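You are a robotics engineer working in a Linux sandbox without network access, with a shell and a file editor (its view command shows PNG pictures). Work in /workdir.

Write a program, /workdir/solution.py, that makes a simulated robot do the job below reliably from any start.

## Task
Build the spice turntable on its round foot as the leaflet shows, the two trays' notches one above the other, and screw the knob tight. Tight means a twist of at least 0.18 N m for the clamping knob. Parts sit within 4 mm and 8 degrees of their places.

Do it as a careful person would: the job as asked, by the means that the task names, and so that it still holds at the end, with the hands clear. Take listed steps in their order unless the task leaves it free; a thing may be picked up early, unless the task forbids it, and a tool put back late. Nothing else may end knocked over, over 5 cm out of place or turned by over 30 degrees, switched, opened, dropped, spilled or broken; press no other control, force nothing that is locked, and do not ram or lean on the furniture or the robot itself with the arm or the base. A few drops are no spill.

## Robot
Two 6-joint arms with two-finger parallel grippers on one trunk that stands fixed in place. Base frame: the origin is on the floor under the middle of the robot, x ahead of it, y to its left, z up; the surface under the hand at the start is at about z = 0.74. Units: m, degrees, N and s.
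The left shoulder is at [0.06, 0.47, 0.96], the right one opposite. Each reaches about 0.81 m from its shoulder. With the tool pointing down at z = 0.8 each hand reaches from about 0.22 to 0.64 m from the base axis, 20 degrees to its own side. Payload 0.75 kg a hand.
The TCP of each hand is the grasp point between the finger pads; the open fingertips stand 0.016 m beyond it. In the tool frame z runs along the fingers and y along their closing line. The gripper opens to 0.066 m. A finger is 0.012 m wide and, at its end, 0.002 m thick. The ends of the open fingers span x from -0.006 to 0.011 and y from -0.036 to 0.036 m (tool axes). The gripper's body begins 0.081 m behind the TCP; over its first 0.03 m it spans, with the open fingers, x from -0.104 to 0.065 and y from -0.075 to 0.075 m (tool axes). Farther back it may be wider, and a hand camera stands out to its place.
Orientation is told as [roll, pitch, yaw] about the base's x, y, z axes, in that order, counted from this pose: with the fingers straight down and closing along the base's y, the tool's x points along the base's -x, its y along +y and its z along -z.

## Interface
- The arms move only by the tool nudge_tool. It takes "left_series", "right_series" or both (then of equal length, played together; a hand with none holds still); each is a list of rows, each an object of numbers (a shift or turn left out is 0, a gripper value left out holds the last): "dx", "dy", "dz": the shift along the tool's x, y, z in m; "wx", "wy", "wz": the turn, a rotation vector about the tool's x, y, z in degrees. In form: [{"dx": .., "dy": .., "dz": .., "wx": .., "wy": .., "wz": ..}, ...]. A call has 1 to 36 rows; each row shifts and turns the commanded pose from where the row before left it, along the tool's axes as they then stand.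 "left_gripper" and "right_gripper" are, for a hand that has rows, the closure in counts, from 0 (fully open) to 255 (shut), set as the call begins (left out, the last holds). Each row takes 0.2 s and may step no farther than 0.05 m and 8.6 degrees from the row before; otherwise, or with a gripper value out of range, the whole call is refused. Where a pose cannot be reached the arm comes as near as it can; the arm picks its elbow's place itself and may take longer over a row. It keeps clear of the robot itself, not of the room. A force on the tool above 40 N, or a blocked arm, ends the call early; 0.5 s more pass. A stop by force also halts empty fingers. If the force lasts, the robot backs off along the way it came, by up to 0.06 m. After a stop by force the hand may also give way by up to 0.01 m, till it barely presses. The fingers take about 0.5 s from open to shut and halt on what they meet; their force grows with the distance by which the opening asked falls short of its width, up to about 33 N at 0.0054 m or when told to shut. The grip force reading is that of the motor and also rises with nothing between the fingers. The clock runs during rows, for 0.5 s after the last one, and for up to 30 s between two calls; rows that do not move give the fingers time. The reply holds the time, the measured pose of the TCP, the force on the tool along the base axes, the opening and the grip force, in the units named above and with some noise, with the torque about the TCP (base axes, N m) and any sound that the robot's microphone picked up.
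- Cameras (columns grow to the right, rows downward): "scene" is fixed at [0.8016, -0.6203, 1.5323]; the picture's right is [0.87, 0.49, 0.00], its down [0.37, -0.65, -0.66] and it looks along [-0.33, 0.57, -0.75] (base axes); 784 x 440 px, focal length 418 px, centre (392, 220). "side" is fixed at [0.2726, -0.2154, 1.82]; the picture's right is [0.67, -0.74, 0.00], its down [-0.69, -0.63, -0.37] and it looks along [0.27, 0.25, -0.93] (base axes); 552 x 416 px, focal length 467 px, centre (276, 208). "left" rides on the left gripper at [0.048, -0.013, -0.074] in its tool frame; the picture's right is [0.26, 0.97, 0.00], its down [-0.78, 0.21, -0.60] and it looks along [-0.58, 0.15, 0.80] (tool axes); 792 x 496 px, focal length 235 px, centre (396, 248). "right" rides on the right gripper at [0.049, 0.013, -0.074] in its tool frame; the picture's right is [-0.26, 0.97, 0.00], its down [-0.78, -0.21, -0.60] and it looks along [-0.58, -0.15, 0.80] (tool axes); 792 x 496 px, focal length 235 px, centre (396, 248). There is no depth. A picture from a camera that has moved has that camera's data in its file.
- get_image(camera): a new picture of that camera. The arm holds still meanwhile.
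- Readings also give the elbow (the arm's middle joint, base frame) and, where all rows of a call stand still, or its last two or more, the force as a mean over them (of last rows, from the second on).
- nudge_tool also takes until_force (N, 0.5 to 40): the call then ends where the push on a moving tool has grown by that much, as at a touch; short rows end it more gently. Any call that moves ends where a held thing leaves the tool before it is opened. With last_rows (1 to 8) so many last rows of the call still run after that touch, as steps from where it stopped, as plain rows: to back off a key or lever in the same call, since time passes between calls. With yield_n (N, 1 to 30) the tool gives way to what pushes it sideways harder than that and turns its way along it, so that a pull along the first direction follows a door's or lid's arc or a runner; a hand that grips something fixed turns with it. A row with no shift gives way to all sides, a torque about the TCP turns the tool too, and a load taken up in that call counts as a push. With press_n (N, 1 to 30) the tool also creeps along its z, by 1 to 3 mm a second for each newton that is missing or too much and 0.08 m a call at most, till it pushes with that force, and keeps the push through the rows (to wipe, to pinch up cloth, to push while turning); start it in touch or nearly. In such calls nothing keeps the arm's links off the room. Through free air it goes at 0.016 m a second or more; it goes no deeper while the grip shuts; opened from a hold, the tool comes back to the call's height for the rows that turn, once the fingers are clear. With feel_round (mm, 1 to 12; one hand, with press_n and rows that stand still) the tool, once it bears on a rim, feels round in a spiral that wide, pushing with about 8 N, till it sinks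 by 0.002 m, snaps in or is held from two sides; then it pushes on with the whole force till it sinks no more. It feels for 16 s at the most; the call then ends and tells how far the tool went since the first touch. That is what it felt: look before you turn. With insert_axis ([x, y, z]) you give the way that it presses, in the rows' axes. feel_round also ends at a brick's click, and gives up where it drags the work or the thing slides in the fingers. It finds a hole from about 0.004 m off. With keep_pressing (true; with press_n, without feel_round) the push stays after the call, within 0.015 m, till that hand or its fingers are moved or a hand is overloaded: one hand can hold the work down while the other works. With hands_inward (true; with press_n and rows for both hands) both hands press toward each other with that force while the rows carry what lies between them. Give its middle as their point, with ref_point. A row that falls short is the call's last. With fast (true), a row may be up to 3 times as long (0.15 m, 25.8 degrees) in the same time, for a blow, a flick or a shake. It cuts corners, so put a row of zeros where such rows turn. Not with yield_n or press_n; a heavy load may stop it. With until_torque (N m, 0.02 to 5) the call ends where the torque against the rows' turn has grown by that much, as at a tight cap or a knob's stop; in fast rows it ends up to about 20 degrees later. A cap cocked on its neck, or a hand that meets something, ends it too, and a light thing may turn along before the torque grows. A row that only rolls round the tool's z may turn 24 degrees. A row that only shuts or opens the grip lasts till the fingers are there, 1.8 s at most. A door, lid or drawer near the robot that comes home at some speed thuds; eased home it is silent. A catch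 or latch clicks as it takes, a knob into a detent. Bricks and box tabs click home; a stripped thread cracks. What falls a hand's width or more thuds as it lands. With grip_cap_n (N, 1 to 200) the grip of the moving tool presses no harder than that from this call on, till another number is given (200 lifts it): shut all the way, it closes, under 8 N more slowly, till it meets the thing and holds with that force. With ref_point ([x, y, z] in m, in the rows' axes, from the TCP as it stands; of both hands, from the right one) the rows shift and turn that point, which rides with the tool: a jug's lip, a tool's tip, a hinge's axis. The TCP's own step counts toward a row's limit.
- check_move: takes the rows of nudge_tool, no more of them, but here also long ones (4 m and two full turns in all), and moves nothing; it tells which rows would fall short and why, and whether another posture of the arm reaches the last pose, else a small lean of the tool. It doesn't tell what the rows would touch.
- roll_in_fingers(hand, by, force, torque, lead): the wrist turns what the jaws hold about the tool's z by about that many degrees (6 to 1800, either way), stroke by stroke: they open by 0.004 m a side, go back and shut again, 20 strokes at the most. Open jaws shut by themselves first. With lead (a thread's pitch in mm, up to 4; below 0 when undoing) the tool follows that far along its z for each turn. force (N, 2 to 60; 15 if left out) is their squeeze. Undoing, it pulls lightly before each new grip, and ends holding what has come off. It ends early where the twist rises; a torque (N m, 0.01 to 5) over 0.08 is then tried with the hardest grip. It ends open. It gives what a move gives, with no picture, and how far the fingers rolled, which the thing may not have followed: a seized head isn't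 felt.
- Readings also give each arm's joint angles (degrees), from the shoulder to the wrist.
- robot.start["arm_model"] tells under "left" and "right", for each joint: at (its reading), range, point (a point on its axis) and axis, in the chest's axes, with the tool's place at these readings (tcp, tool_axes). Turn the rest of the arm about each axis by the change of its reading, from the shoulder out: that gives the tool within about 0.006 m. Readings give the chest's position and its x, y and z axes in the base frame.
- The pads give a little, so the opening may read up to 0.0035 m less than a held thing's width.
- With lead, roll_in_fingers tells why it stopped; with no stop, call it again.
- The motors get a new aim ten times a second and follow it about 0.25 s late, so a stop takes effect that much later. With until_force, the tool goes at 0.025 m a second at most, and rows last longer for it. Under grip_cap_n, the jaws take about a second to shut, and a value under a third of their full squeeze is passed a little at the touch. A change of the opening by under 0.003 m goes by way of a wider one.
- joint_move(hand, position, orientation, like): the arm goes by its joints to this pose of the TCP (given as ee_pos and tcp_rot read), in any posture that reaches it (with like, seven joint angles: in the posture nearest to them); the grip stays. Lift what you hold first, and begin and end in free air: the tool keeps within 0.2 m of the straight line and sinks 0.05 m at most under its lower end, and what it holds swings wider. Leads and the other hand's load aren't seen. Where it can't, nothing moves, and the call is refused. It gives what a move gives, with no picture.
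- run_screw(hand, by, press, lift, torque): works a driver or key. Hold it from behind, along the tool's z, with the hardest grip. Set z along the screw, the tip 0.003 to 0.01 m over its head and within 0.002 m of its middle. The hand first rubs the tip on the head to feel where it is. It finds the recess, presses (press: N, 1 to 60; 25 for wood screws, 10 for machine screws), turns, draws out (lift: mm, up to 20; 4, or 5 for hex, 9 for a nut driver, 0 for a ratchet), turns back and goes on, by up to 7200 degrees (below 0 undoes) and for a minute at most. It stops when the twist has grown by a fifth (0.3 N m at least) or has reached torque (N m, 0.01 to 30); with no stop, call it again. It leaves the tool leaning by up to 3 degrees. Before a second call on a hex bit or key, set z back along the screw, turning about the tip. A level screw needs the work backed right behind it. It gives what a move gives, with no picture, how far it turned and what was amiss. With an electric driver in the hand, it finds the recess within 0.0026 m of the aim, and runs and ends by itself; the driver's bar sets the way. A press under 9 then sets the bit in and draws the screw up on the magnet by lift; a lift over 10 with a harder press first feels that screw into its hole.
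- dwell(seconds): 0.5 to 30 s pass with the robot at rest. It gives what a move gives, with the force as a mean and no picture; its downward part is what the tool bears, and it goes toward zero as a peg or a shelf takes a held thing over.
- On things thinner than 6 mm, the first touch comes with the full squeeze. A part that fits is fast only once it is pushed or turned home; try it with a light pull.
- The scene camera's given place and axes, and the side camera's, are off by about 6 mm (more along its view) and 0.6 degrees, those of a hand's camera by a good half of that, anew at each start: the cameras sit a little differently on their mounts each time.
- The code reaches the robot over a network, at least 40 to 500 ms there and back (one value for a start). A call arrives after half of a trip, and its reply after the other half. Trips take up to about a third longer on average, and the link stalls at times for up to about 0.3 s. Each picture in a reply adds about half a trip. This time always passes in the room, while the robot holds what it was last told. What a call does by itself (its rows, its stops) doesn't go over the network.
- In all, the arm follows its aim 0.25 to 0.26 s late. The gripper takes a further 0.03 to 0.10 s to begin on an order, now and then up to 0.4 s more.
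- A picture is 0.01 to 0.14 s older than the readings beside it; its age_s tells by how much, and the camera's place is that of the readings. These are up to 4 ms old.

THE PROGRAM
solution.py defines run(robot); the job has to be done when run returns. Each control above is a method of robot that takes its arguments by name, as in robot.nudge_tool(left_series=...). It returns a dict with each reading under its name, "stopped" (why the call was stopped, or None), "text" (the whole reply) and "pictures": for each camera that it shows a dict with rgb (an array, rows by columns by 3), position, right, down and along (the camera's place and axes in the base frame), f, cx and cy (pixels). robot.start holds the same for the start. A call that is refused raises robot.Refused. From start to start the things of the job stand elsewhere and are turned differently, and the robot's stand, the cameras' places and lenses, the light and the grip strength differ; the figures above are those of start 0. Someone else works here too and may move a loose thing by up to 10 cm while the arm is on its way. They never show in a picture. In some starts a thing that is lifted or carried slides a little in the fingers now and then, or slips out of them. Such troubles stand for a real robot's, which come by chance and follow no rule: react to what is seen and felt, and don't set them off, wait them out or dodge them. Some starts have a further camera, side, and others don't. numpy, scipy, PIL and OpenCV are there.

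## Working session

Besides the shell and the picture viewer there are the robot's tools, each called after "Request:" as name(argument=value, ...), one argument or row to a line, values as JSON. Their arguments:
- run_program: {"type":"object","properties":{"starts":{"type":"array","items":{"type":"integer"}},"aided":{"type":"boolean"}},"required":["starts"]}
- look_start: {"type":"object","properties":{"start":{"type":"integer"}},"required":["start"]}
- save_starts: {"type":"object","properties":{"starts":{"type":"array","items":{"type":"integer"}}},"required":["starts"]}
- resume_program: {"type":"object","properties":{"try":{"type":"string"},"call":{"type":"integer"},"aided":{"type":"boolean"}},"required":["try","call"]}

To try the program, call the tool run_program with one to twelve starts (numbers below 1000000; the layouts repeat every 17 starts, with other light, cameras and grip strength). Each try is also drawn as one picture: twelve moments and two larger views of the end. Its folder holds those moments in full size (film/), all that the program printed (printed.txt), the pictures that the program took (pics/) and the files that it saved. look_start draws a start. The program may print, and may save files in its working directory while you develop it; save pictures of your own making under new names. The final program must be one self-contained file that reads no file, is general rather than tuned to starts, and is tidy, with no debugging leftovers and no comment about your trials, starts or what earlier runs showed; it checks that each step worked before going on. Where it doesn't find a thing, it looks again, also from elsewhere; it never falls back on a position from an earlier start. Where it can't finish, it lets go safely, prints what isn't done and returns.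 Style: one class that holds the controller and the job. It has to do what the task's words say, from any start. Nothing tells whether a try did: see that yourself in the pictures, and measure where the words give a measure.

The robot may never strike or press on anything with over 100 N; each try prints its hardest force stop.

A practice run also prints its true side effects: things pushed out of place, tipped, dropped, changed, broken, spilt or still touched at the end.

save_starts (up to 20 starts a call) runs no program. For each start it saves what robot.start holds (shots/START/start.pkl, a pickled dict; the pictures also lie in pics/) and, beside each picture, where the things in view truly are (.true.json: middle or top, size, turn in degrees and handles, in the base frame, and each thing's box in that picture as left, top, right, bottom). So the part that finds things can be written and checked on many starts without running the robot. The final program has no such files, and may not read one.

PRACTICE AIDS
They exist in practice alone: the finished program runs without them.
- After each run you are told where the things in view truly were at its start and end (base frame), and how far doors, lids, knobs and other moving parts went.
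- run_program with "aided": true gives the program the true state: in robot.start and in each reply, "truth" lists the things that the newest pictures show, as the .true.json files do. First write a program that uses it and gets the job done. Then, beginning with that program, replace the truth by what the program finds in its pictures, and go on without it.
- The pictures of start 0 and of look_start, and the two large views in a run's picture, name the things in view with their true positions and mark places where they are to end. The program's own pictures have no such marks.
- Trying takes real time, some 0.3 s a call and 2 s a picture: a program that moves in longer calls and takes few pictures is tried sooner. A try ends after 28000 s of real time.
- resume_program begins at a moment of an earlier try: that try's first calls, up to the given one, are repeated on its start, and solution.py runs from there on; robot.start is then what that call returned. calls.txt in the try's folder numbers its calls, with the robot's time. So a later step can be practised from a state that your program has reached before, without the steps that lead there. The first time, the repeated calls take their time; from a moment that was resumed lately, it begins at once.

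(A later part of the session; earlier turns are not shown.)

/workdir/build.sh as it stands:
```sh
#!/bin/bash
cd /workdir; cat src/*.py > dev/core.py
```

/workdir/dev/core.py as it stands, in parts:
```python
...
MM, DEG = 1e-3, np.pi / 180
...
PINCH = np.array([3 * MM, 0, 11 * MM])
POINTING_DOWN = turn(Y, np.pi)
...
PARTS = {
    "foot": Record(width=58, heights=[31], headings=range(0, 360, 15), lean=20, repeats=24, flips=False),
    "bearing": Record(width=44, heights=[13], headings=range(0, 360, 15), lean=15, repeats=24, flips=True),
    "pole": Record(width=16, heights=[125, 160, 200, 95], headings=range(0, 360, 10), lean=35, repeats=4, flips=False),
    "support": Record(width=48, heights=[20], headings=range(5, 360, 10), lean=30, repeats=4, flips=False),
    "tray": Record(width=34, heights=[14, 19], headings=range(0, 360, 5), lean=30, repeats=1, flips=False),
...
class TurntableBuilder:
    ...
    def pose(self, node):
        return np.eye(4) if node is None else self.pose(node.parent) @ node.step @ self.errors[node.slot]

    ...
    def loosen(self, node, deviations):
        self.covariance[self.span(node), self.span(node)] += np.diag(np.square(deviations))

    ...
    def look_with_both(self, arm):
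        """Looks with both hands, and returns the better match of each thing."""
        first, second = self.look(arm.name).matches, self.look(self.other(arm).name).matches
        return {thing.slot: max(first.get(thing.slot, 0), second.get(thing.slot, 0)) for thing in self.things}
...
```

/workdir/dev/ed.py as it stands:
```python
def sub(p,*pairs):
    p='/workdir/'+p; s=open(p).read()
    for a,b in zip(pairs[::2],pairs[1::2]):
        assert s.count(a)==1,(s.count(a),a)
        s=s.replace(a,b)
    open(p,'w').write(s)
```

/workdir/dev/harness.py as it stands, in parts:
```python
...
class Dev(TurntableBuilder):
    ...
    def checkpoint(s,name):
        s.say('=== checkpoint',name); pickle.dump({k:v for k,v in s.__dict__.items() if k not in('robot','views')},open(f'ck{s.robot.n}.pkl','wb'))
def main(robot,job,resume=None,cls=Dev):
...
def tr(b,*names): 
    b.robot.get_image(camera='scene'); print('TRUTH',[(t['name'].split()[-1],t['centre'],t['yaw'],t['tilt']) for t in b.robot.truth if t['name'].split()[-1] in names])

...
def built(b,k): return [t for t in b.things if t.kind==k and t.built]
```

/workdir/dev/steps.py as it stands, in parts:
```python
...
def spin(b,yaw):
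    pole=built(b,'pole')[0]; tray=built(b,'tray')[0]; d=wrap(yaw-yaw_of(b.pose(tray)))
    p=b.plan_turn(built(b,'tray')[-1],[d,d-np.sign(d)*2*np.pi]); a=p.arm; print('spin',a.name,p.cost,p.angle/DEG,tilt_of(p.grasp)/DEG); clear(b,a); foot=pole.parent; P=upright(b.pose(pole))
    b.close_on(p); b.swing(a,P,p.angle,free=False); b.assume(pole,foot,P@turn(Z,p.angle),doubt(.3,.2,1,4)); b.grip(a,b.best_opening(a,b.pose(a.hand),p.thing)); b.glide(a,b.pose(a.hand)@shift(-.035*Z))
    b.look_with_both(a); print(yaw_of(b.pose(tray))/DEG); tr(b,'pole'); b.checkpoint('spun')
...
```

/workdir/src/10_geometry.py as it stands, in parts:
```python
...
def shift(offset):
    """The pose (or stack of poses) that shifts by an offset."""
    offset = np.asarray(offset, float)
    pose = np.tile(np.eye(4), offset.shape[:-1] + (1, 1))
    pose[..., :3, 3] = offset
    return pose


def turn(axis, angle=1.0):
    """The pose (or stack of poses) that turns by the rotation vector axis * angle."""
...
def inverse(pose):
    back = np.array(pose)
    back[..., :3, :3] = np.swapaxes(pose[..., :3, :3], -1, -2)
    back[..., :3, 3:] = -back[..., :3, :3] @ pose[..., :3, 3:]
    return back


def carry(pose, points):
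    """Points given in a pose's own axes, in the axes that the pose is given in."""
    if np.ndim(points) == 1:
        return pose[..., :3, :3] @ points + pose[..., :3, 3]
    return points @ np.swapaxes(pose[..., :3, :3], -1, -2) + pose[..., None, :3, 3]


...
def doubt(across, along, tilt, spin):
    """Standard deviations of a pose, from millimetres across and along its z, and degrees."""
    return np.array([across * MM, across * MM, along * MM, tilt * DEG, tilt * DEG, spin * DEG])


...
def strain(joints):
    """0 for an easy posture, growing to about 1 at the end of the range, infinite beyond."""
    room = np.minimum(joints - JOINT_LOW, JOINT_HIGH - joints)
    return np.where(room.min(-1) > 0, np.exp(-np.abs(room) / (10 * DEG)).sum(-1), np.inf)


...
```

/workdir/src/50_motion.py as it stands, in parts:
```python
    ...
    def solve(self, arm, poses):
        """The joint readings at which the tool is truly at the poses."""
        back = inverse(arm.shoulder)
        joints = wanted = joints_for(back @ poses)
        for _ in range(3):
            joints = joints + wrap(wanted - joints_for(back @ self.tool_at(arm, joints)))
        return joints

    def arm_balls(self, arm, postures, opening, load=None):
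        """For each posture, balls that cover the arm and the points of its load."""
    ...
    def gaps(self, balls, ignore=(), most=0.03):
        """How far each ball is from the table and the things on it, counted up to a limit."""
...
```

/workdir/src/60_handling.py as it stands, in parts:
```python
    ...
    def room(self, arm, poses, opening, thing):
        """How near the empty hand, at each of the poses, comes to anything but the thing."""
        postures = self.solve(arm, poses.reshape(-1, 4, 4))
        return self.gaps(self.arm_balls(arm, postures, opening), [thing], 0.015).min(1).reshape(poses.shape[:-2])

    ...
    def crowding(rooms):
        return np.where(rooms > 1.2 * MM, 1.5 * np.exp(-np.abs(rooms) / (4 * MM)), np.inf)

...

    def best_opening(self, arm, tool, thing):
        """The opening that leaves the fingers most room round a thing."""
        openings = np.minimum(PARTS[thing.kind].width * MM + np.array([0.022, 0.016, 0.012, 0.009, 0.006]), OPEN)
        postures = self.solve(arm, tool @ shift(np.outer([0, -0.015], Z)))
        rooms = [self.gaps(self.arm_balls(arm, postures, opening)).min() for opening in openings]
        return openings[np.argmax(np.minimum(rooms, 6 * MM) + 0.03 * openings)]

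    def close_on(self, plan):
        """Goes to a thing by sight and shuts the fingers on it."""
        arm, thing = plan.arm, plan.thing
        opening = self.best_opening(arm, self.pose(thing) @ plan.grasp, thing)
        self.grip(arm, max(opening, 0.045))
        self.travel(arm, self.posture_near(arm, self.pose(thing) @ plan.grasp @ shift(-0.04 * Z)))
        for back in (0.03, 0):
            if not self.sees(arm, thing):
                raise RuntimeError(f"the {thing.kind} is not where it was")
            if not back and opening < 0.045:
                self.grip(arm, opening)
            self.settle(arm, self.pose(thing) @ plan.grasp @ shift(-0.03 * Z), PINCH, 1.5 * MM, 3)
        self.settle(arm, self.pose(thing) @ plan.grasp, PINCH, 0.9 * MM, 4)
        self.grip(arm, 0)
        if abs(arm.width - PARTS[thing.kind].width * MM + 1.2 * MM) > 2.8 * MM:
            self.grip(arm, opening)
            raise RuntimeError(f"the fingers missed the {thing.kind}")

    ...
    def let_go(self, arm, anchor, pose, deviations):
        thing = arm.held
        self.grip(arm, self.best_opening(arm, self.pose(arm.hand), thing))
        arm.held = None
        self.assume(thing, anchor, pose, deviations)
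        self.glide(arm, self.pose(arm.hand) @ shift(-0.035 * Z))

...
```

```bash
cd /workdir && python - <<'E'
import sys; sys.path.insert(0,'dev')
from ed import sub
sub('src/60_handling.py','''    def best_opening(self, arm, tool, thing):
        """The opening that leaves the fingers most room round a thing."""
        openings = np.minimum(PARTS[thing.kind].width * MM + np''','''    def best_opening(self, arm, tool, width):
        """The opening that leaves the fingers most room round a thing of some width."""
        openings = np.minimum(width + np''',
'''        opening = self.best_opening(arm, self.pose(thing) @ plan.grasp, thing)''','''        width = getattr(plan, "width", PARTS[thing.kind].width * MM)
        opening = self.best_opening(arm, self.pose(thing) @ plan.grasp, width)''',
'abs(arm.width - PARTS[thing.kind].width * MM + 1.2 * MM)','abs(arm.width - width + 1.2 * MM)',
'self.best_opening(arm, self.pose(arm.hand), thing)','self.best_opening(arm, self.pose(arm.hand), arm.width + MM)')
sub('dev/steps.py','b.best_opening(a,b.pose(a.hand),p.thing)','b.best_opening(a,b.pose(a.hand),a.width)')
E
./build.sh; cat > solution.py <<'E'
import sys;sys.path.insert(0,'/workdir/dev')
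from steps import *
def job(b):
    pole=built(b,'pole')[0]; a=b.arms[1]; t=a.held; o=b.arms[0]; up=built(b,'tray')[1]
    b.let_go(a,pole,b.pose(t),doubt(1,1,1,1)); b.loosen(pole,doubt(.2,.1,1.5,3)); b.look_with_both(a); tr(b,'knob','pole')
    G=np.array([turn(Z,az*DEG)@shift((r,y,.019))@turn(Z,np.pi*(l>0))@turn(Y,-l*DEG)@POINTING_DOWN@shift(-PINCH) for (az,y),r,l in product(((0,.0013),(-90,-.0013)),(.06,.07,.08),(-70,-60,-50,-40,40,50,60,70))])
    W=b.pose(up)@G; q=b.solve(o,W); room=b.gaps(b.arm_balls(o,q,.014)).min(1); balls=b.arm_balls(o,q,.014); L=carry(inverse(b.pose(pole)),balls[...,:3].reshape(-1,3)).reshape(len(G),-1,3)
    sweep=(np.maximum(norm(L[...,:2],axis=2)-.115,.315-L[...,2])-balls[...,3]).min(1); st=strain(q)
    for k in range(24): print(k,np.round(q[k]/DEG),round(room[k]*1e3,1),round(sweep[k]*1e3),round(st[k],1))
    k=np.argmin(st+b.crowding(room)+b.crowding(sweep/3)); print(k)
    b.close_on(Record(arm=o,thing=up,grasp=G[k],width=.003)); print(o.width); b.look_with_both(a); b.checkpoint('braced')
def run(robot): main(robot,job,'/workdir/runs/026_start8/ck68.pkl')
E
```

```text
(no output)
```

Request:
resume_program(
  try="026_start8",
  call=564,
  aided=true,
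)

```text
start 8: the program ran to its end; ended at 765 s after 14 calls; force stops 0; side effects: sc tray2 is still touched; picture: runs/027_start8/film.png
truly, at the start (base frame, m): turntable foot middle [0.398, 0.026, 0.763], turned 14.0 degrees; ball bearing middle [0.431, 0.18, 0.76], turned -3.0 degrees; turntable pole middle [0.622, 0.055, 0.855], turned 35.0 degrees; tray support middle [0.375, 0.282, 0.753], turned 79.0 degrees; tray divider middle [0.48, 0.355, 0.771], turned 0.0 degrees; tray divider middle [0.48, 0.41, 0.771], turned 0.0 degrees; turntable tray middle [0.645, 0.33, 0.765], turned -90.0 degrees; spacer tube middle [0.502, 0.206, 0.782], turned -177.0 degrees; tray support middle [0.536, -0.132, 0.765], turned 118.0 degrees; tray divider middle [0.48, -0.335, 0.771], turned 0.0 degrees; tray divider middle [0.48, -0.39, 0.771], turned 0.0 degrees; turntable tray middle [0.694, -0.339, 0.765], turned -178.0 degrees; top collar middle [0.65, -0.134, 0.76], turned 25.0 degrees; clamping knob middle [0.387, -0.154, 0.752], turned 118.0 degrees; parts board middle [0.595, 0.295, 0.754], turned -90.0 degrees; parts board middle [0.595, -0.275, 0.764], turned -90.0 degrees
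truly, at the end (base frame, m): turntable foot middle [0.312, -0.015, 0.763], turned 12.0 degrees; ball bearing middle [0.311, -0.015, 0.788], turned -79.0 degrees; turntable pole middle [0.31, -0.02, 0.878], turned 39.0 degrees; tray support middle [0.311, -0.018, 0.816], turned 39.0 degrees; tray divider middle [0.271, 0.025, 0.962], turned -51.0 degrees; turntable tray middle [0.311, -0.019, 0.842], turned 38.0 degrees; spacer tube middle [0.31, -0.021, 0.883], turned -142.0 degrees; tray support middle [0.309, -0.023, 0.926], turned -141.0 degrees; tray divider middle [0.261, -0.062, 0.963], turned 39.0 degrees; turntable tray middle [0.308, -0.024, 0.952], turned 39.0 degrees; top collar middle [0.308, -0.025, 0.972], turned 39.0 degrees; clamping knob middle [0.308, -0.027, 0.998], turned 148.0 degrees; parts board middle [0.595, 0.295, 0.754], turned -90.0 degrees; parts board middle [0.595, -0.275, 0.764], turned -90.0 degrees
```

```bash
cd /workdir && W=300 ./o ; tail -1 runs/027*/calls.txt | cut -c1-150; W=780 ./m 027 $(ls runs/027*/o*.jpg | tail -2 | sed 's/.*o0*//; s/.jpg//')
```

```text
[3 748s] look right tray+72 divi+80 divi+66 
[4 748s] look left tray+57 tray+60 foot+67 divi+42 divi+53 divi+47 divi+84 tube+52 coll+71 
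TRUTH [('pole', [0.311, -0.015, 0.877], 41.0, 0), ('knob', [0.311, -0.015, 0.998], 150.0, 0)]
0 [-35. 47. -29. -65. 98. -68.] 1.4 25 0.2
1 [-37. 44. -30. -56. 95. -72.] 0.9 15 0.2
2 [-39. 41. -31. -47. 92. -76.] 1.6 7 0.1
3 [-42. 39. -32. -37. 91. -80.] 5.7 -1 0.1
4 [-42. 40. -34. -38. 91. 99.] 5.7 -54 0.1
5 [-39. 42. -32. -47. 93. 103.] 5.7 -42 0.2
6 [-37. 44. -31. -56. 95. 107.] 0.9 -15 0.2
7 [-35. 47. -30. -65. 98. 111.] -0.7 9 0.2
8 [-34. 48. -30. -64. 99. -68.] -0.3 25 0.2
9 [-36. 45. -31. -56. 96. -71.] -0.8 15 0.2
10 [-38. 42. -32. -47. 93. -75.] -0.5 7 0.2
11 [-40. 40. -33. -37. 92. -79.] 2.9 2 0.1
12 [-41. 40. -34. -37. 92. 100.] 5.7 -54 0.1
13 [-38. 42. -33. -47. 94. 104.] 2.3 -32 0.2
14 [-36. 45. -32. -56. 96. 107.] 0.7 -5 0.2
15 [-34. 48. -31. -65. 99. 111.] 1.1 19 0.3
16 [-33. 48. -31. -64. 100. -68.] -0.4 25 0.3
17 [-35. 45. -32. -55. 97. -71.] -1.1 15 0.2
18 [-37. 42. -33. -46. 94. -75.] -1.1 7 0.2
19 [-39. 40. -34. -37. 93. -79.] -0.5 2 0.1
20 [-40. 40. -35. -37. 93. 100.] 1.1 -49 0.2
21 [-37. 43. -34. -47. 95. 104.] -0.8 -22 0.2
22 [-35. 45. -33. -56. 97. 108.] -1.2 4 0.2
23 [-33. 48. -33. -64. 100. 111.] -1.0 29 0.3
0
[8 757s] look left tray+79 tray+79 divi+59 coll+87 foot+64 supp+60 supp+53 pole+55 tube+68 bear+28 
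[11 761s] look left tray+67 tray+80 divi+55 coll+72 foot+65 supp+69 pole+55 supp+55 tube+64 bear+39 
Traceback (most recent call last):
 File "/workdir/dev/harness.py", line 38, in main
 job(b)
 ~~~^^^
 File "solution.py", line 11, in job
 b.close_on(Record(arm=o,thing=up,grasp=G[k],width=.003)); print(o.width); b.look_with_both(a); b.checkpoint('braced')
 ~~~~~~~~~~^^^^^^^^^^^^^^^^^^^^^^^^^^^^^^^^^^^^^^^^^^^^^^
 File "/workdir/dev/core.py", line 1078, in close_on
 self.settle(arm, self.pose(thing) @ plan.grasp, PINCH, 0.9 * MM, 4)
 ~~~~~~~~~~~^^^^^^^^^^^^^^^^^^^^^^^^^^^^^^^^^^^^^^^^^^^^^^^^^^^^^^^^
 File "/workdir/dev/core.py", line 1000, in settle
 raise RuntimeError(f"the {arm.name} hand has met something")
RuntimeError: the left hand has met something
real 31 cpu 4
578 764.9 s nudge_tool
```

```bash
cd /workdir && ls && ls src dev && wc -l src/*.py dev/*.py && cat build.sh && cat solution.py
```

```text
build.sh
dev
m
o
pics
runs
shots
solution.py
src
start0
tools_truth.py
v
dev:
P.pkl
P2.pkl
__pycache__
base.py
core.py
ed.py
harness.py
job1.py
kin.pkl
kit.py
lay.py
mont.py
pm.py
steps.py
t1.py
t2.py
t3.py
t4.py
t5.py
t6.py
t7.py
t8.py
t9.py
vis.py

src:
10_geometry.py
20_shapes.py
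30_image.py
35_tables.py
40_filter.py
45_look.py
50_motion.py
60_handling.py
   165 src/10_geometry.py
   220 src/20_shapes.py
   117 src/30_image.py
    51 src/35_tables.py
   214 src/40_filter.py
    56 src/45_look.py
   185 src/50_motion.py
   194 src/60_handling.py
    69 dev/base.py
  1202 dev/core.py
     6 dev/ed.py
    55 dev/harness.py
    18 dev/job1.py
    47 dev/kit.py
    22 dev/lay.py
     5 dev/mont.py
   165 dev/pm.py
    32 dev/steps.py
    23 dev/t1.py
    16 dev/t2.py
    14 dev/t3.py
    18 dev/t4.py
    28 dev/t5.py
    13 dev/t6.py
    16 dev/t7.py
     4 dev/t8.py
     5 dev/t9.py
   104 dev/vis.py
  3064 total
#!/bin/bash
cd /workdir; cat src/*.py > dev/core.py
import sys;sys.path.insert(0,'/workdir/dev')
from steps import *
def job(b):
    pole=built(b,'pole')[0]; a=b.arms[1]; t=a.held; o=b.arms[0]; up=built(b,'tray')[1]
    b.let_go(a,pole,b.pose(t),doubt(1,1,1,1)); b.loosen(pole,doubt(.2,.1,1.5,3)); b.look_with_both(a); tr(b,'knob','pole')
    G=np.array([turn(Z,az*DEG)@shift((r,y,.019))@turn(Z,np.pi*(l>0))@turn(Y,-l*DEG)@POINTING_DOWN@shift(-PINCH) for (az,y),r,l in product(((0,.0013),(-90,-.0013)),(.06,.07,.08),(-70,-60,-50,-40,40,50,60,70))])
    W=b.pose(up)@G; q=b.solve(o,W); room=b.gaps(b.arm_balls(o,q,.014)).min(1); balls=b.arm_balls(o,q,.014); L=carry(inverse(b.pose(pole)),balls[...,:3].reshape(-1,3)).reshape(len(G),-1,3)
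    sweep=(np.maximum(norm(L[...,:2],axis=2)-.115,.315-L[...,2])-balls[...,3]).min(1); st=strain(q)
    for k in range(24): print(k,np.round(q[k]/DEG),round(room[k]*1e3,1),round(sweep[k]*1e3),round(st[k],1))
    k=np.argmin(st+b.crowding(room)+b.crowding(sweep/3)); print(k)
    b.close_on(Record(arm=o,thing=up,grasp=G[k],width=.003)); print(o.width); b.look_with_both(a); b.checkpoint('braced')
def run(robot): main(robot,job,'/workdir/runs/026_start8/ck68.pkl')
```

```bash
cd /workdir && cat src/00*.py src/10_geometry.py src/20_shapes.py
```

```text
"""Builds the spice turntable with two soft arms.

Edge models of the parts are fitted to the camera pictures. One Kalman filter holds the places
of all parts together with the errors of the arms and cameras, so every look also calibrates
the robot. Each step of the leaflet is planned, carried out, looked at and, if need be, redone.
Lengths are in metres and angles in radians, except in the drawings of the parts (millimetres).
"""
from functools import lru_cache
from itertools import product
from types import SimpleNamespace as Record

import cv2
import numpy as np
from numpy.linalg import norm
from scipy.sparse.csgraph import dijkstra
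from scipy.spatial.transform import Rotation

MM, DEG = 1e-3, np.pi / 180
X, Y, Z = np.eye(3)
TABLE = 0.74


# ---------------------------------------------------------------- poses

def unit(vectors):
    return vectors / np.maximum(norm(vectors, axis=-1, keepdims=True), 1e-12)


def shift(offset):
    """The pose (or stack of poses) that shifts by an offset."""
    offset = np.asarray(offset, float)
    pose = np.tile(np.eye(4), offset.shape[:-1] + (1, 1))
    pose[..., :3, 3] = offset
    return pose


def turn(axis, angle=1.0):
    """The pose (or stack of poses) that turns by the rotation vector axis * angle."""
    vector = np.asarray(angle, float)[..., None] * axis
    pose = shift(np.zeros(vector.shape))
    matrices = Rotation.from_rotvec(vector.reshape(-1, 3)).as_matrix()
    pose[..., :3, :3] = matrices.reshape(vector.shape + (3,))
    return pose


def inverse(pose):
    back = np.array(pose)
    back[..., :3, :3] = np.swapaxes(pose[..., :3, :3], -1, -2)
    back[..., :3, 3:] = -back[..., :3, :3] @ pose[..., :3, 3:]
    return back


def carry(pose, points):
    """Points given in a pose's own axes, in the axes that the pose is given in."""
    if np.ndim(points) == 1:
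        return pose[..., :3, :3] @ points + pose[..., :3, 3]
    return points @ np.swapaxes(pose[..., :3, :3], -1, -2) + pose[..., None, :3, 3]


def from_twist(twist):
    return shift(twist[..., :3]) @ turn(twist[..., 3:])


def to_twist(pose):
    return np.concatenate([pose[..., :3, 3], Rotation.from_matrix(pose[..., :3, :3]).as_rotvec()], -1)


def between(start, end, count):
    """Evenly spaced poses on the straight way from one pose to another."""
    return start @ from_twist(np.linspace(0, 1, count)[:, None] * to_twist(inverse(start) @ end))


def effort_of(poses):
    """The steps between poses, counted in brisk rows."""
    steps = to_twist(inverse(poses[:-1]) @ poses[1:])
    return np.maximum(norm(steps[:, :3], axis=1) / 0.03, norm(steps[:, 3:], axis=1) / (6 * DEG))


def wrap(angle, period=2 * np.pi):
    return (angle + period / 2) % period - period / 2


def yaw_of(pose):
    return np.arctan2(pose[..., 1, 0] - pose[..., 0, 1], pose[..., 0, 0] + pose[..., 1, 1])


def tilt_of(pose):
    return np.arccos(np.clip(pose[..., 2, 2], -1, 1))


def upright(pose):
    return shift(pose[..., :3, 3]) @ turn(Z, yaw_of(pose))


def doubt(across, along, tilt, spin):
    """Standard deviations of a pose, from millimetres across and along its z, and degrees."""
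    return np.array([across * MM, across * MM, along * MM, tilt * DEG, tilt * DEG, spin * DEG])


# ---------------------------------------------------------------- the arm

JOINT_AXES = np.array([Z, Y, Y, X, Y, X])
JOINT_STEPS = shift([(0, 0, 0), (0, 0, 0), (0.05955, 0, 0.3), (0.3, 0, 0), (0, 0, 0), (0, 0, 0)])
UPPER_ARM, ELBOW_SET, FOREARM, HAND = np.hypot(0.05955, 0.3), np.arctan2(0.05955, 0.3), 0.3, 0.1997
FLANGE = shift(HAND * X) @ turn(Y, 90 * DEG)
# The range in use keeps clear of the stretched elbow and the straight wrist.
JOINT_LOW = np.array([-100, -70, -68, -160, 7, -168]) * DEG
JOINT_HIGH = np.array([100, 69, 80, 160, 122, 168]) * DEG
JOINT_FRICTION = np.array([0.24, 0.56, 0.44, 0.08, 0.08, 0.24]) * DEG
JOINT_SAG = np.array([0, 3.0, -1.5, 0, 0, 0]) * DEG
JOINT_STIFFNESS = np.array([65, 265, 227, 65, 60, 25])
OPEN = 0.066


def joint_steps(joints):
    return JOINT_STEPS @ turn(JOINT_AXES, joints)


def chain(steps):
    """The poses of a chain's links from the steps between them."""
    links = np.array(steps)
    for k in range(1, links.shape[-3]):
        links[..., k, :, :] = links[..., k - 1, :, :] @ links[..., k, :, :]
    return links


def tool_pose(joints):
    """The tool of an ideal arm, seen from its shoulder."""
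    return chain(joint_steps(joints))[..., 5, :, :] @ FLANGE


def joints_for(pose):
    """The inverse of tool_pose; a pose out of reach gives a stretched elbow."""
    wrist = pose[..., :3, 3] - HAND * pose[..., :3, 2]
    span = np.clip(norm(wrist, axis=-1), 0.02, UPPER_ARM + FOREARM - 1e-9)
    waist = np.arctan2(wrist[..., 1], wrist[..., 0])
    rise = np.arccos((span ** 2 + UPPER_ARM ** 2 - FOREARM ** 2) / (2 * span * UPPER_ARM))
    shoulder = np.arctan2(norm(wrist[..., :2], axis=-1), wrist[..., 2]) - rise - ELBOW_SET
    bend = np.arccos((span ** 2 - UPPER_ARM ** 2 - FOREARM ** 2) / (2 * UPPER_ARM * FOREARM))
    elbow = bend + ELBOW_SET - np.pi / 2
    rest = turn(Y, -shoulder - elbow) @ turn(Z, -waist) @ pose @ inverse(FLANGE)
    return np.stack([waist, shoulder, elbow, np.arctan2(rest[..., 1, 0], -rest[..., 2, 0]),
                     np.arccos(np.clip(rest[..., 0, 0], -1, 1)),
                     np.arctan2(rest[..., 0, 1], rest[..., 0, 2])], -1)


def strain(joints):
    """0 for an easy posture, growing to about 1 at the end of the range, infinite beyond."""
    room = np.minimum(joints - JOINT_LOW, JOINT_HIGH - joints)
    return np.where(room.min(-1) > 0, np.exp(-np.abs(room) / (10 * DEG)).sum(-1), np.inf)


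def give(joints, point, force):
    """How far the command must lead for a point that rides on the tool to push with a force."""
    links = chain(joint_steps(joints))
    levers = carry(tool_pose(joints), point)[..., None, :] - links[..., :3, 3]
    axes = np.einsum("...ijk,ik->...ij", links[..., :3, :3], JOINT_AXES)
    return np.sum(axes * np.cross(levers, force[..., None, :]), -1) / JOINT_STIFFNESS


def sag(joints):
    """How far the joints hang below their command."""
    return norm(carry(tool_pose(joints), -0.1 * Z)[..., :2], axis=-1)[..., None] * JOINT_SAG


# ---------------------------------------------------------------- drawings of the parts (mm)

def circle(radius, z, count=48):
    angles = np.arange(count) * 2 * np.pi / count
    return np.c_[radius * np.cos(angles), radius * np.sin(angles), np.full(count, z)]


def square(half, z, count=48):
    ring = circle(1.0, z, count)
    ring[:, :2] *= half / np.abs(ring[:, :2]).max(1, keepdims=True)
    return ring


def loft(rings, caps=False, closed=True):
    """The four-cornered faces of a skin stretched over rings of points."""
    rings = np.array(rings, float)
    if caps:
        middles = np.broadcast_to(rings.mean(1, keepdims=True), rings.shape)
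        rings = np.concatenate([middles[:1], rings, middles[-1:]])
    low, high = rings[:-1], rings[1:]
    faces = np.stack([low, np.roll(low, -1, 1), np.roll(high, -1, 1), high], 2)
    return (faces if closed else faces[:, :-1]).reshape(-1, 4, 3)


def lathe(profile, count=48):
    return loft([circle(radius, z, count) for radius, z in profile])


def three_quarters(profile):
    return loft([circle(radius, z, 96)[:73] for radius, z in profile], closed=False)


def sleeve(profile):
    """A turned body with the square hole that fits the pole."""
    outside = [circle(radius, z) for radius, z in profile]
    return loft(outside + [square(8.4, profile[-1][1]), square(8.4, 0), outside[0]])


def box(x0, x1, y0, y1, z0, z1):
    return loft([[(x0, y0, z), (x1, y0, z), (x1, y1, z), (x0, y1, z)] for z in (z0, z1)], caps=True)


def make_shape(solids, marks=(), rings=(), boxes=(), notch=False):
    """Faces and edges for seeing a thing, rings (r0, r1, z0, z1) and boxes for keeping clear of it."""
    faces, ends, sides = [], [], []
    for number, quads in enumerate([*solids, *marks]):
        normals = np.cross(quads[:, 2] - quads[:, 0], quads[:, 3] - quads[:, 1])
        if np.sum(normals * (quads.mean(1) - quads.mean((0, 1)))) < 0:
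            quads, normals = quads[:, ::-1], -normals
        real = norm(normals, axis=1) > 1e-6
        quads, normals, edges = quads[real], unit(normals[real]), {}
        if number < len(solids):
            faces.append(quads)
        for quad, keys, normal in zip(quads, np.round(quads * 1e4 + 0.123).tolist(), normals):
            for k in range(4):
                if keys[k - 1] != keys[k]:
                    key = frozenset((tuple(keys[k - 1]), tuple(keys[k])))
                    edges.setdefault(key, [quad[[k - 1, k]]]).append(normal)
        for line, *around in edges.values():
            if len(around) == 1 or around[0] @ around[1] < 0.99999:
                ends.append(line)
                sides.append([around[0], around[-1]])
    ends, faces = np.array(ends) * MM, np.concatenate(faces) * MM
    cuts = np.ceil(norm(ends[:, 1] - ends[:, 0], axis=1) / 0.0123).astype(int)
    which, piece = np.repeat(np.arange(len(ends)), cuts), np.concatenate([np.arange(n) for n in cuts])
    step, sides = (ends[which, 1] - ends[which, 0]) / cuts[which, None], np.array(sides)[which]
    bend = np.sum(sides[:, 0] * sides[:, 1], 1)
    normals = unit(np.cross(faces[:, 2] - faces[:, 0], faces[:, 3] - faces[:, 1]))
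    middle = (faces.min((0, 1)) + faces.max((0, 1))) / 2
    start = ends[which, 0] + piece[:, None] * step
    return Record(start=start, step=step, sides=sides, sharp=bend < 0.8, mark=bend > 0.99999, faces=faces,
                  normals=normals, levels=np.einsum("ijk,ik->ij", faces, normals).min(1), middle=middle,
                  radius=norm(faces - middle, axis=2).max(), height=faces[..., 2].max(),
                  points=thin_out(start, 90), notch=notch,
                  rings=np.reshape(rings, (-1, 2, 2)) * MM, boxes=np.reshape(boxes, (-1, 3, 2)) * MM)


def thin_out(points, count):
    """So many of the points, lying far apart."""
    gaps, chosen = norm(points - points.mean(0), axis=1) + 1, []
    for _ in range(min(count, len(points))):
        chosen.append(points[gaps.argmax()])
        gaps = np.minimum(gaps, norm(points - chosen[-1], axis=1))
    return np.array(chosen)


def finger_y(z, outer):
    """How far a finger's inner (0) or outer (1) face lies outside the opening at its tip."""
    return 7.75 * (15.6 - z) / 75 + outer * np.interp(z, [-42, -30, -20, -3.5, 16], [19, 18.2, 14.7, 9.1, 1.8])


def draw_finger(side):
    def arc(x, z, radius, angles):
        return [(x + radius * np.cos(a * DEG), z + radius * np.sin(a * DEG)) for a in angles]

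    def line(a, b, heights):
        return [(np.interp(z, [a[1], b[1]], [a[0], b[0]]), z) for z in heights]

    def ring(points, outer):
        return [(x, side * finger_y(z, outer), z) for x, z in points]

    bulge, heel = (-90, -60, -35, -10, 10, 28, 45), arc(-19.56, -52.4, 6.6, (167, 190, 215, 240, 270))
    back, front, neck = (-1.4, 15.8), (8.4, 15.8), (19.3, -38.8)
    peak, rear, knee = (2.15, -1.8), (-17.6, -55.7), (10.4, -43.3)
    edge = [back, *line(heel[0], back, (-3.5, -20, -30, -42)), *heel, *arc(18.8, -49.9, 9.1, bulge),
            (23.9, -43.7), neck, *line(neck, front, (-30, -20, -3.5)), front]
    window = [peak, peak, *line(rear, peak, (-20, -30, -42)), *[rear] * 5, *arc(18.1, -54, 1.7, bulge),
              knee, knee, *line(knee, peak, (-30, -20)), peak, peak]
    root = [(-19.2, -80), (19.2, -80), (19.2, -59), (-19.2, -59)]
    hole = lathe([(1.1, 0), (0, 0)], 12)[..., [0, 2, 1]]
    return make_shape([loft([ring(edge, 0), ring(edge, 1), ring(window, 1), ring(window, 0), ring(edge, 0)]),
                       loft([ring(root, 0), ring(root, 1)], caps=True)],
                      [hole + (x, side * finger_y(-62.1, 0), -62.1) for x in (-12.1, 0, 12.1)])


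def draw_tray():
    walls = [(15, 105, 0, 2.6, 0, 26), (-2.6, 0, -105, -15, 0, 26)]
    guides = [guide for (a, b), (c, d) in product(((24, 36), (86.4, 98.4)), ((2.9, 6.9), (-6.9, -2.9)))
              for guide in ((c, d, a, b, 4, 14.4), (-b, -a, c, d, 4, 14.4))]
    dish = three_quarters([(12, 0), (105, 0), (105, 26), (102.5, 26), (102.5, 4), (12, 4)])
    return make_shape([dish, sleeve([(17, 0), (17, 24)])] + [box(*block) for block in walls + guides],
                      rings=[(-17, 17, 0, 24), (0, 105, 0, 4), (102.5, 105, 0, 26)], boxes=walls + guides, notch=True)


def draw_board(side):
    blocks = [(-150, 150, -165, 165, 0, 12)]
    blocks += [(side * x + a, side * x + b, c - 115, d - 115, 12, 24) for x, (a, b), (c, d)
               in product((-60, -115), ((3.3, 11), (-11, -3.3)), ((20.2, 35.8), (-35.8, -20.2)))]
    pegs = [(-35, 50, 6.5, 25), (119, 125, 6.5, 25), (28, -125, 6.5, 25)] if side > 0 else \
        [(35, 50, 6.5, 25), (-15, -120, 6.5, 25), (-120, 130, 19.5, 47)]
    return make_shape([box(*block) for block in blocks] + [lathe([(0, 12), (r, 12), (r, z), (0, z)], 16) + (x, y, 0)
                                                           for x, y, r, z in pegs],
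                      boxes=blocks + [(x - r, x + r, y - r, y + r, 12, z) for x, y, r, z in pegs])


def draw_support():
    fin = loft([[(16.1, y, 1.5), (29, y, 16), (29, y, 25.5), (16.1, y, 25.5)] for y in (-4.9, 4.9)], caps=True)
    fins = [carry(turn(Z, k * np.pi / 2), fin) for k in range(4)]
    return make_shape([sleeve([(16.1, 0), (24.1, 16), (24.1, 26)])] + fins, rings=[(-24, 24, 12, 26), (-19, 19, 0, 12)],
                      boxes=[(-29, 29, -5, 5, 12, 25.5), (-5, 5, -29, 29, 12, 25.5)])


def draw_pole():
    return make_shape([lathe([(0, 0), (10, 0), (10, 35), (17, 35), (17, 39), (0, 39)], 32),
                       loft([square(8, 39, 8), square(8, 211, 8), square(5.5, 214.5, 8)], caps=True),
                       lathe([(0, 214.5), (4.8, 214.5), (4.8, 230), (0, 230)], 24)],
                      rings=[(-10, 10, 0, 35), (-17, 17, 35, 39), (-5, 5, 210, 230)], boxes=[(-8, 8, -8, 8, 39, 213)])


def draw_knob():
    return make_shape([lathe([(0, 0), (10.8, 0), (10.8, 7.8), (20.6, 7.8), (20.6, 21.6), (17.1, 21.6), (17.1, 24), (0, 24)])],
                      rings=[(-20.8, 20.8, 7.8, 24), (-11, 11, 0, 8)])


def draw_foot():
    profile = [(0, 0), (69.6, 0), (69.6, 11.3), (29, 16.2), (29, 46), (22.4, 46), (22.4, 40.2), (10.2, 40.2), (10.2, 15), (0, 15)]
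    return make_shape([lathe(profile, 64)], rings=[(-70, 70, 0, 13), (-50, 50, 0, 16), (-29, 29, 0, 46)])


def draw_bearing():
    return make_shape([lathe([(21.4, 0), (21.4, 16), (10.95, 16), (10.95, 0), (21.4, 0)])],
                      [lathe([(19.05, z), (13.4, z)]) for z in (0, 16)], rings=[(-22, 22, 0, 16)])


def draw_spacer(radius, height):
    return make_shape([sleeve([(radius, 0), (radius, height)])], rings=[(-radius, radius, 0, height)])


def draw_divider():
    rings = [[(sx * (40 - cut), sy * (2.5 - cut), z) for sx, sy in ((-1, -1), (1, -1), (1, 1), (-1, 1))]
             for cut, z in ((0, 0), (0, 37), (1, 38))]
    return make_shape([loft(rings, caps=True)], boxes=[(-40, 40, -2.3, 2.3, 0, 38)])


def draw_block(*size):
    return make_shape([box(*size)], boxes=[size])


DRAWINGS = {
    "foot": draw_foot, "bearing": draw_bearing, "pole": draw_pole, "support": draw_support,
    "tray": draw_tray, "knob": draw_knob, "divider": draw_divider,
    "tube": lambda: draw_spacer(14.5, 60), "collar": lambda: draw_spacer(16, 16),
    "left board": lambda: draw_board(1), "right board": lambda: draw_board(-1),
    "leaflet": lambda: draw_block(0, 297, -210, 210, -2, 0), "stand": lambda: draw_block(-300, 170, -600, 600, -60, 0),
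    "near finger": lambda: draw_finger(-1), "far finger": lambda: draw_finger(1),
}


@lru_cache(None)
def shape_of(kind):
    return DRAWINGS[kind]()


def box_distance(points, limits):
    out = np.abs(points - limits.mean(1)) - (limits[:, 1] - limits[:, 0]) / 2
    return norm(np.maximum(out, 0), axis=1) + np.minimum(out.max(1), 0)


def distance(shape, points):
    """How far points lie outside a shape. A notch cuts all rings but the first."""
    section = np.c_[np.hypot(points[:, 0], points[:, 1]), points[:, 2]]
    gaps = [box_distance(section, ring) for ring in shape.rings]
    if shape.notch:
        gaps[1:] = [np.maximum(gap, np.minimum(points[:, 0], -points[:, 1])) for gap in gaps[1:]]
    return np.min(gaps + [box_distance(points, block) for block in shape.boxes], 0)


@lru_cache(None)
def hand_balls(side, opening_mm):
    """Balls (x, y, z, radius) in the tool's axes that cover the fingers, the gripper and its cameras."""
    balls = []
    for z, sign, outer in product((15.8, 12, 8, 3, -2, -8, -15, -22, -30, -39, -50, -62), (-1, 1), (0, 1)):
        back, front = np.interp(z, [-51, 15.8], [-26, -1.4]), np.interp(z, [-50, -39, 15.8], [28, 19.3, 8.4])
        balls += [(x, sign * (opening_mm / 2 + finger_y(z, outer)), z, 0) for x in np.linspace(back, front, 3 + outer)]
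    balls += [(x, y, -97, 17) for x, y in product((-16, 14), np.linspace(-60, 60, 7))]
    balls += [(x, y, z, 16) for (x, z), y in product(((-95, -111), (-77, -120), (-55, -128)), (-10, 10))]
    balls += [(51, -13 * side, -79, 17), (36, -13 * side, -92, 16), (0, 0, -130, 38), (0, 0, -165, 36)]
    return np.array(balls) * MM

cat: 'src/00*.py': No such file or directory
```

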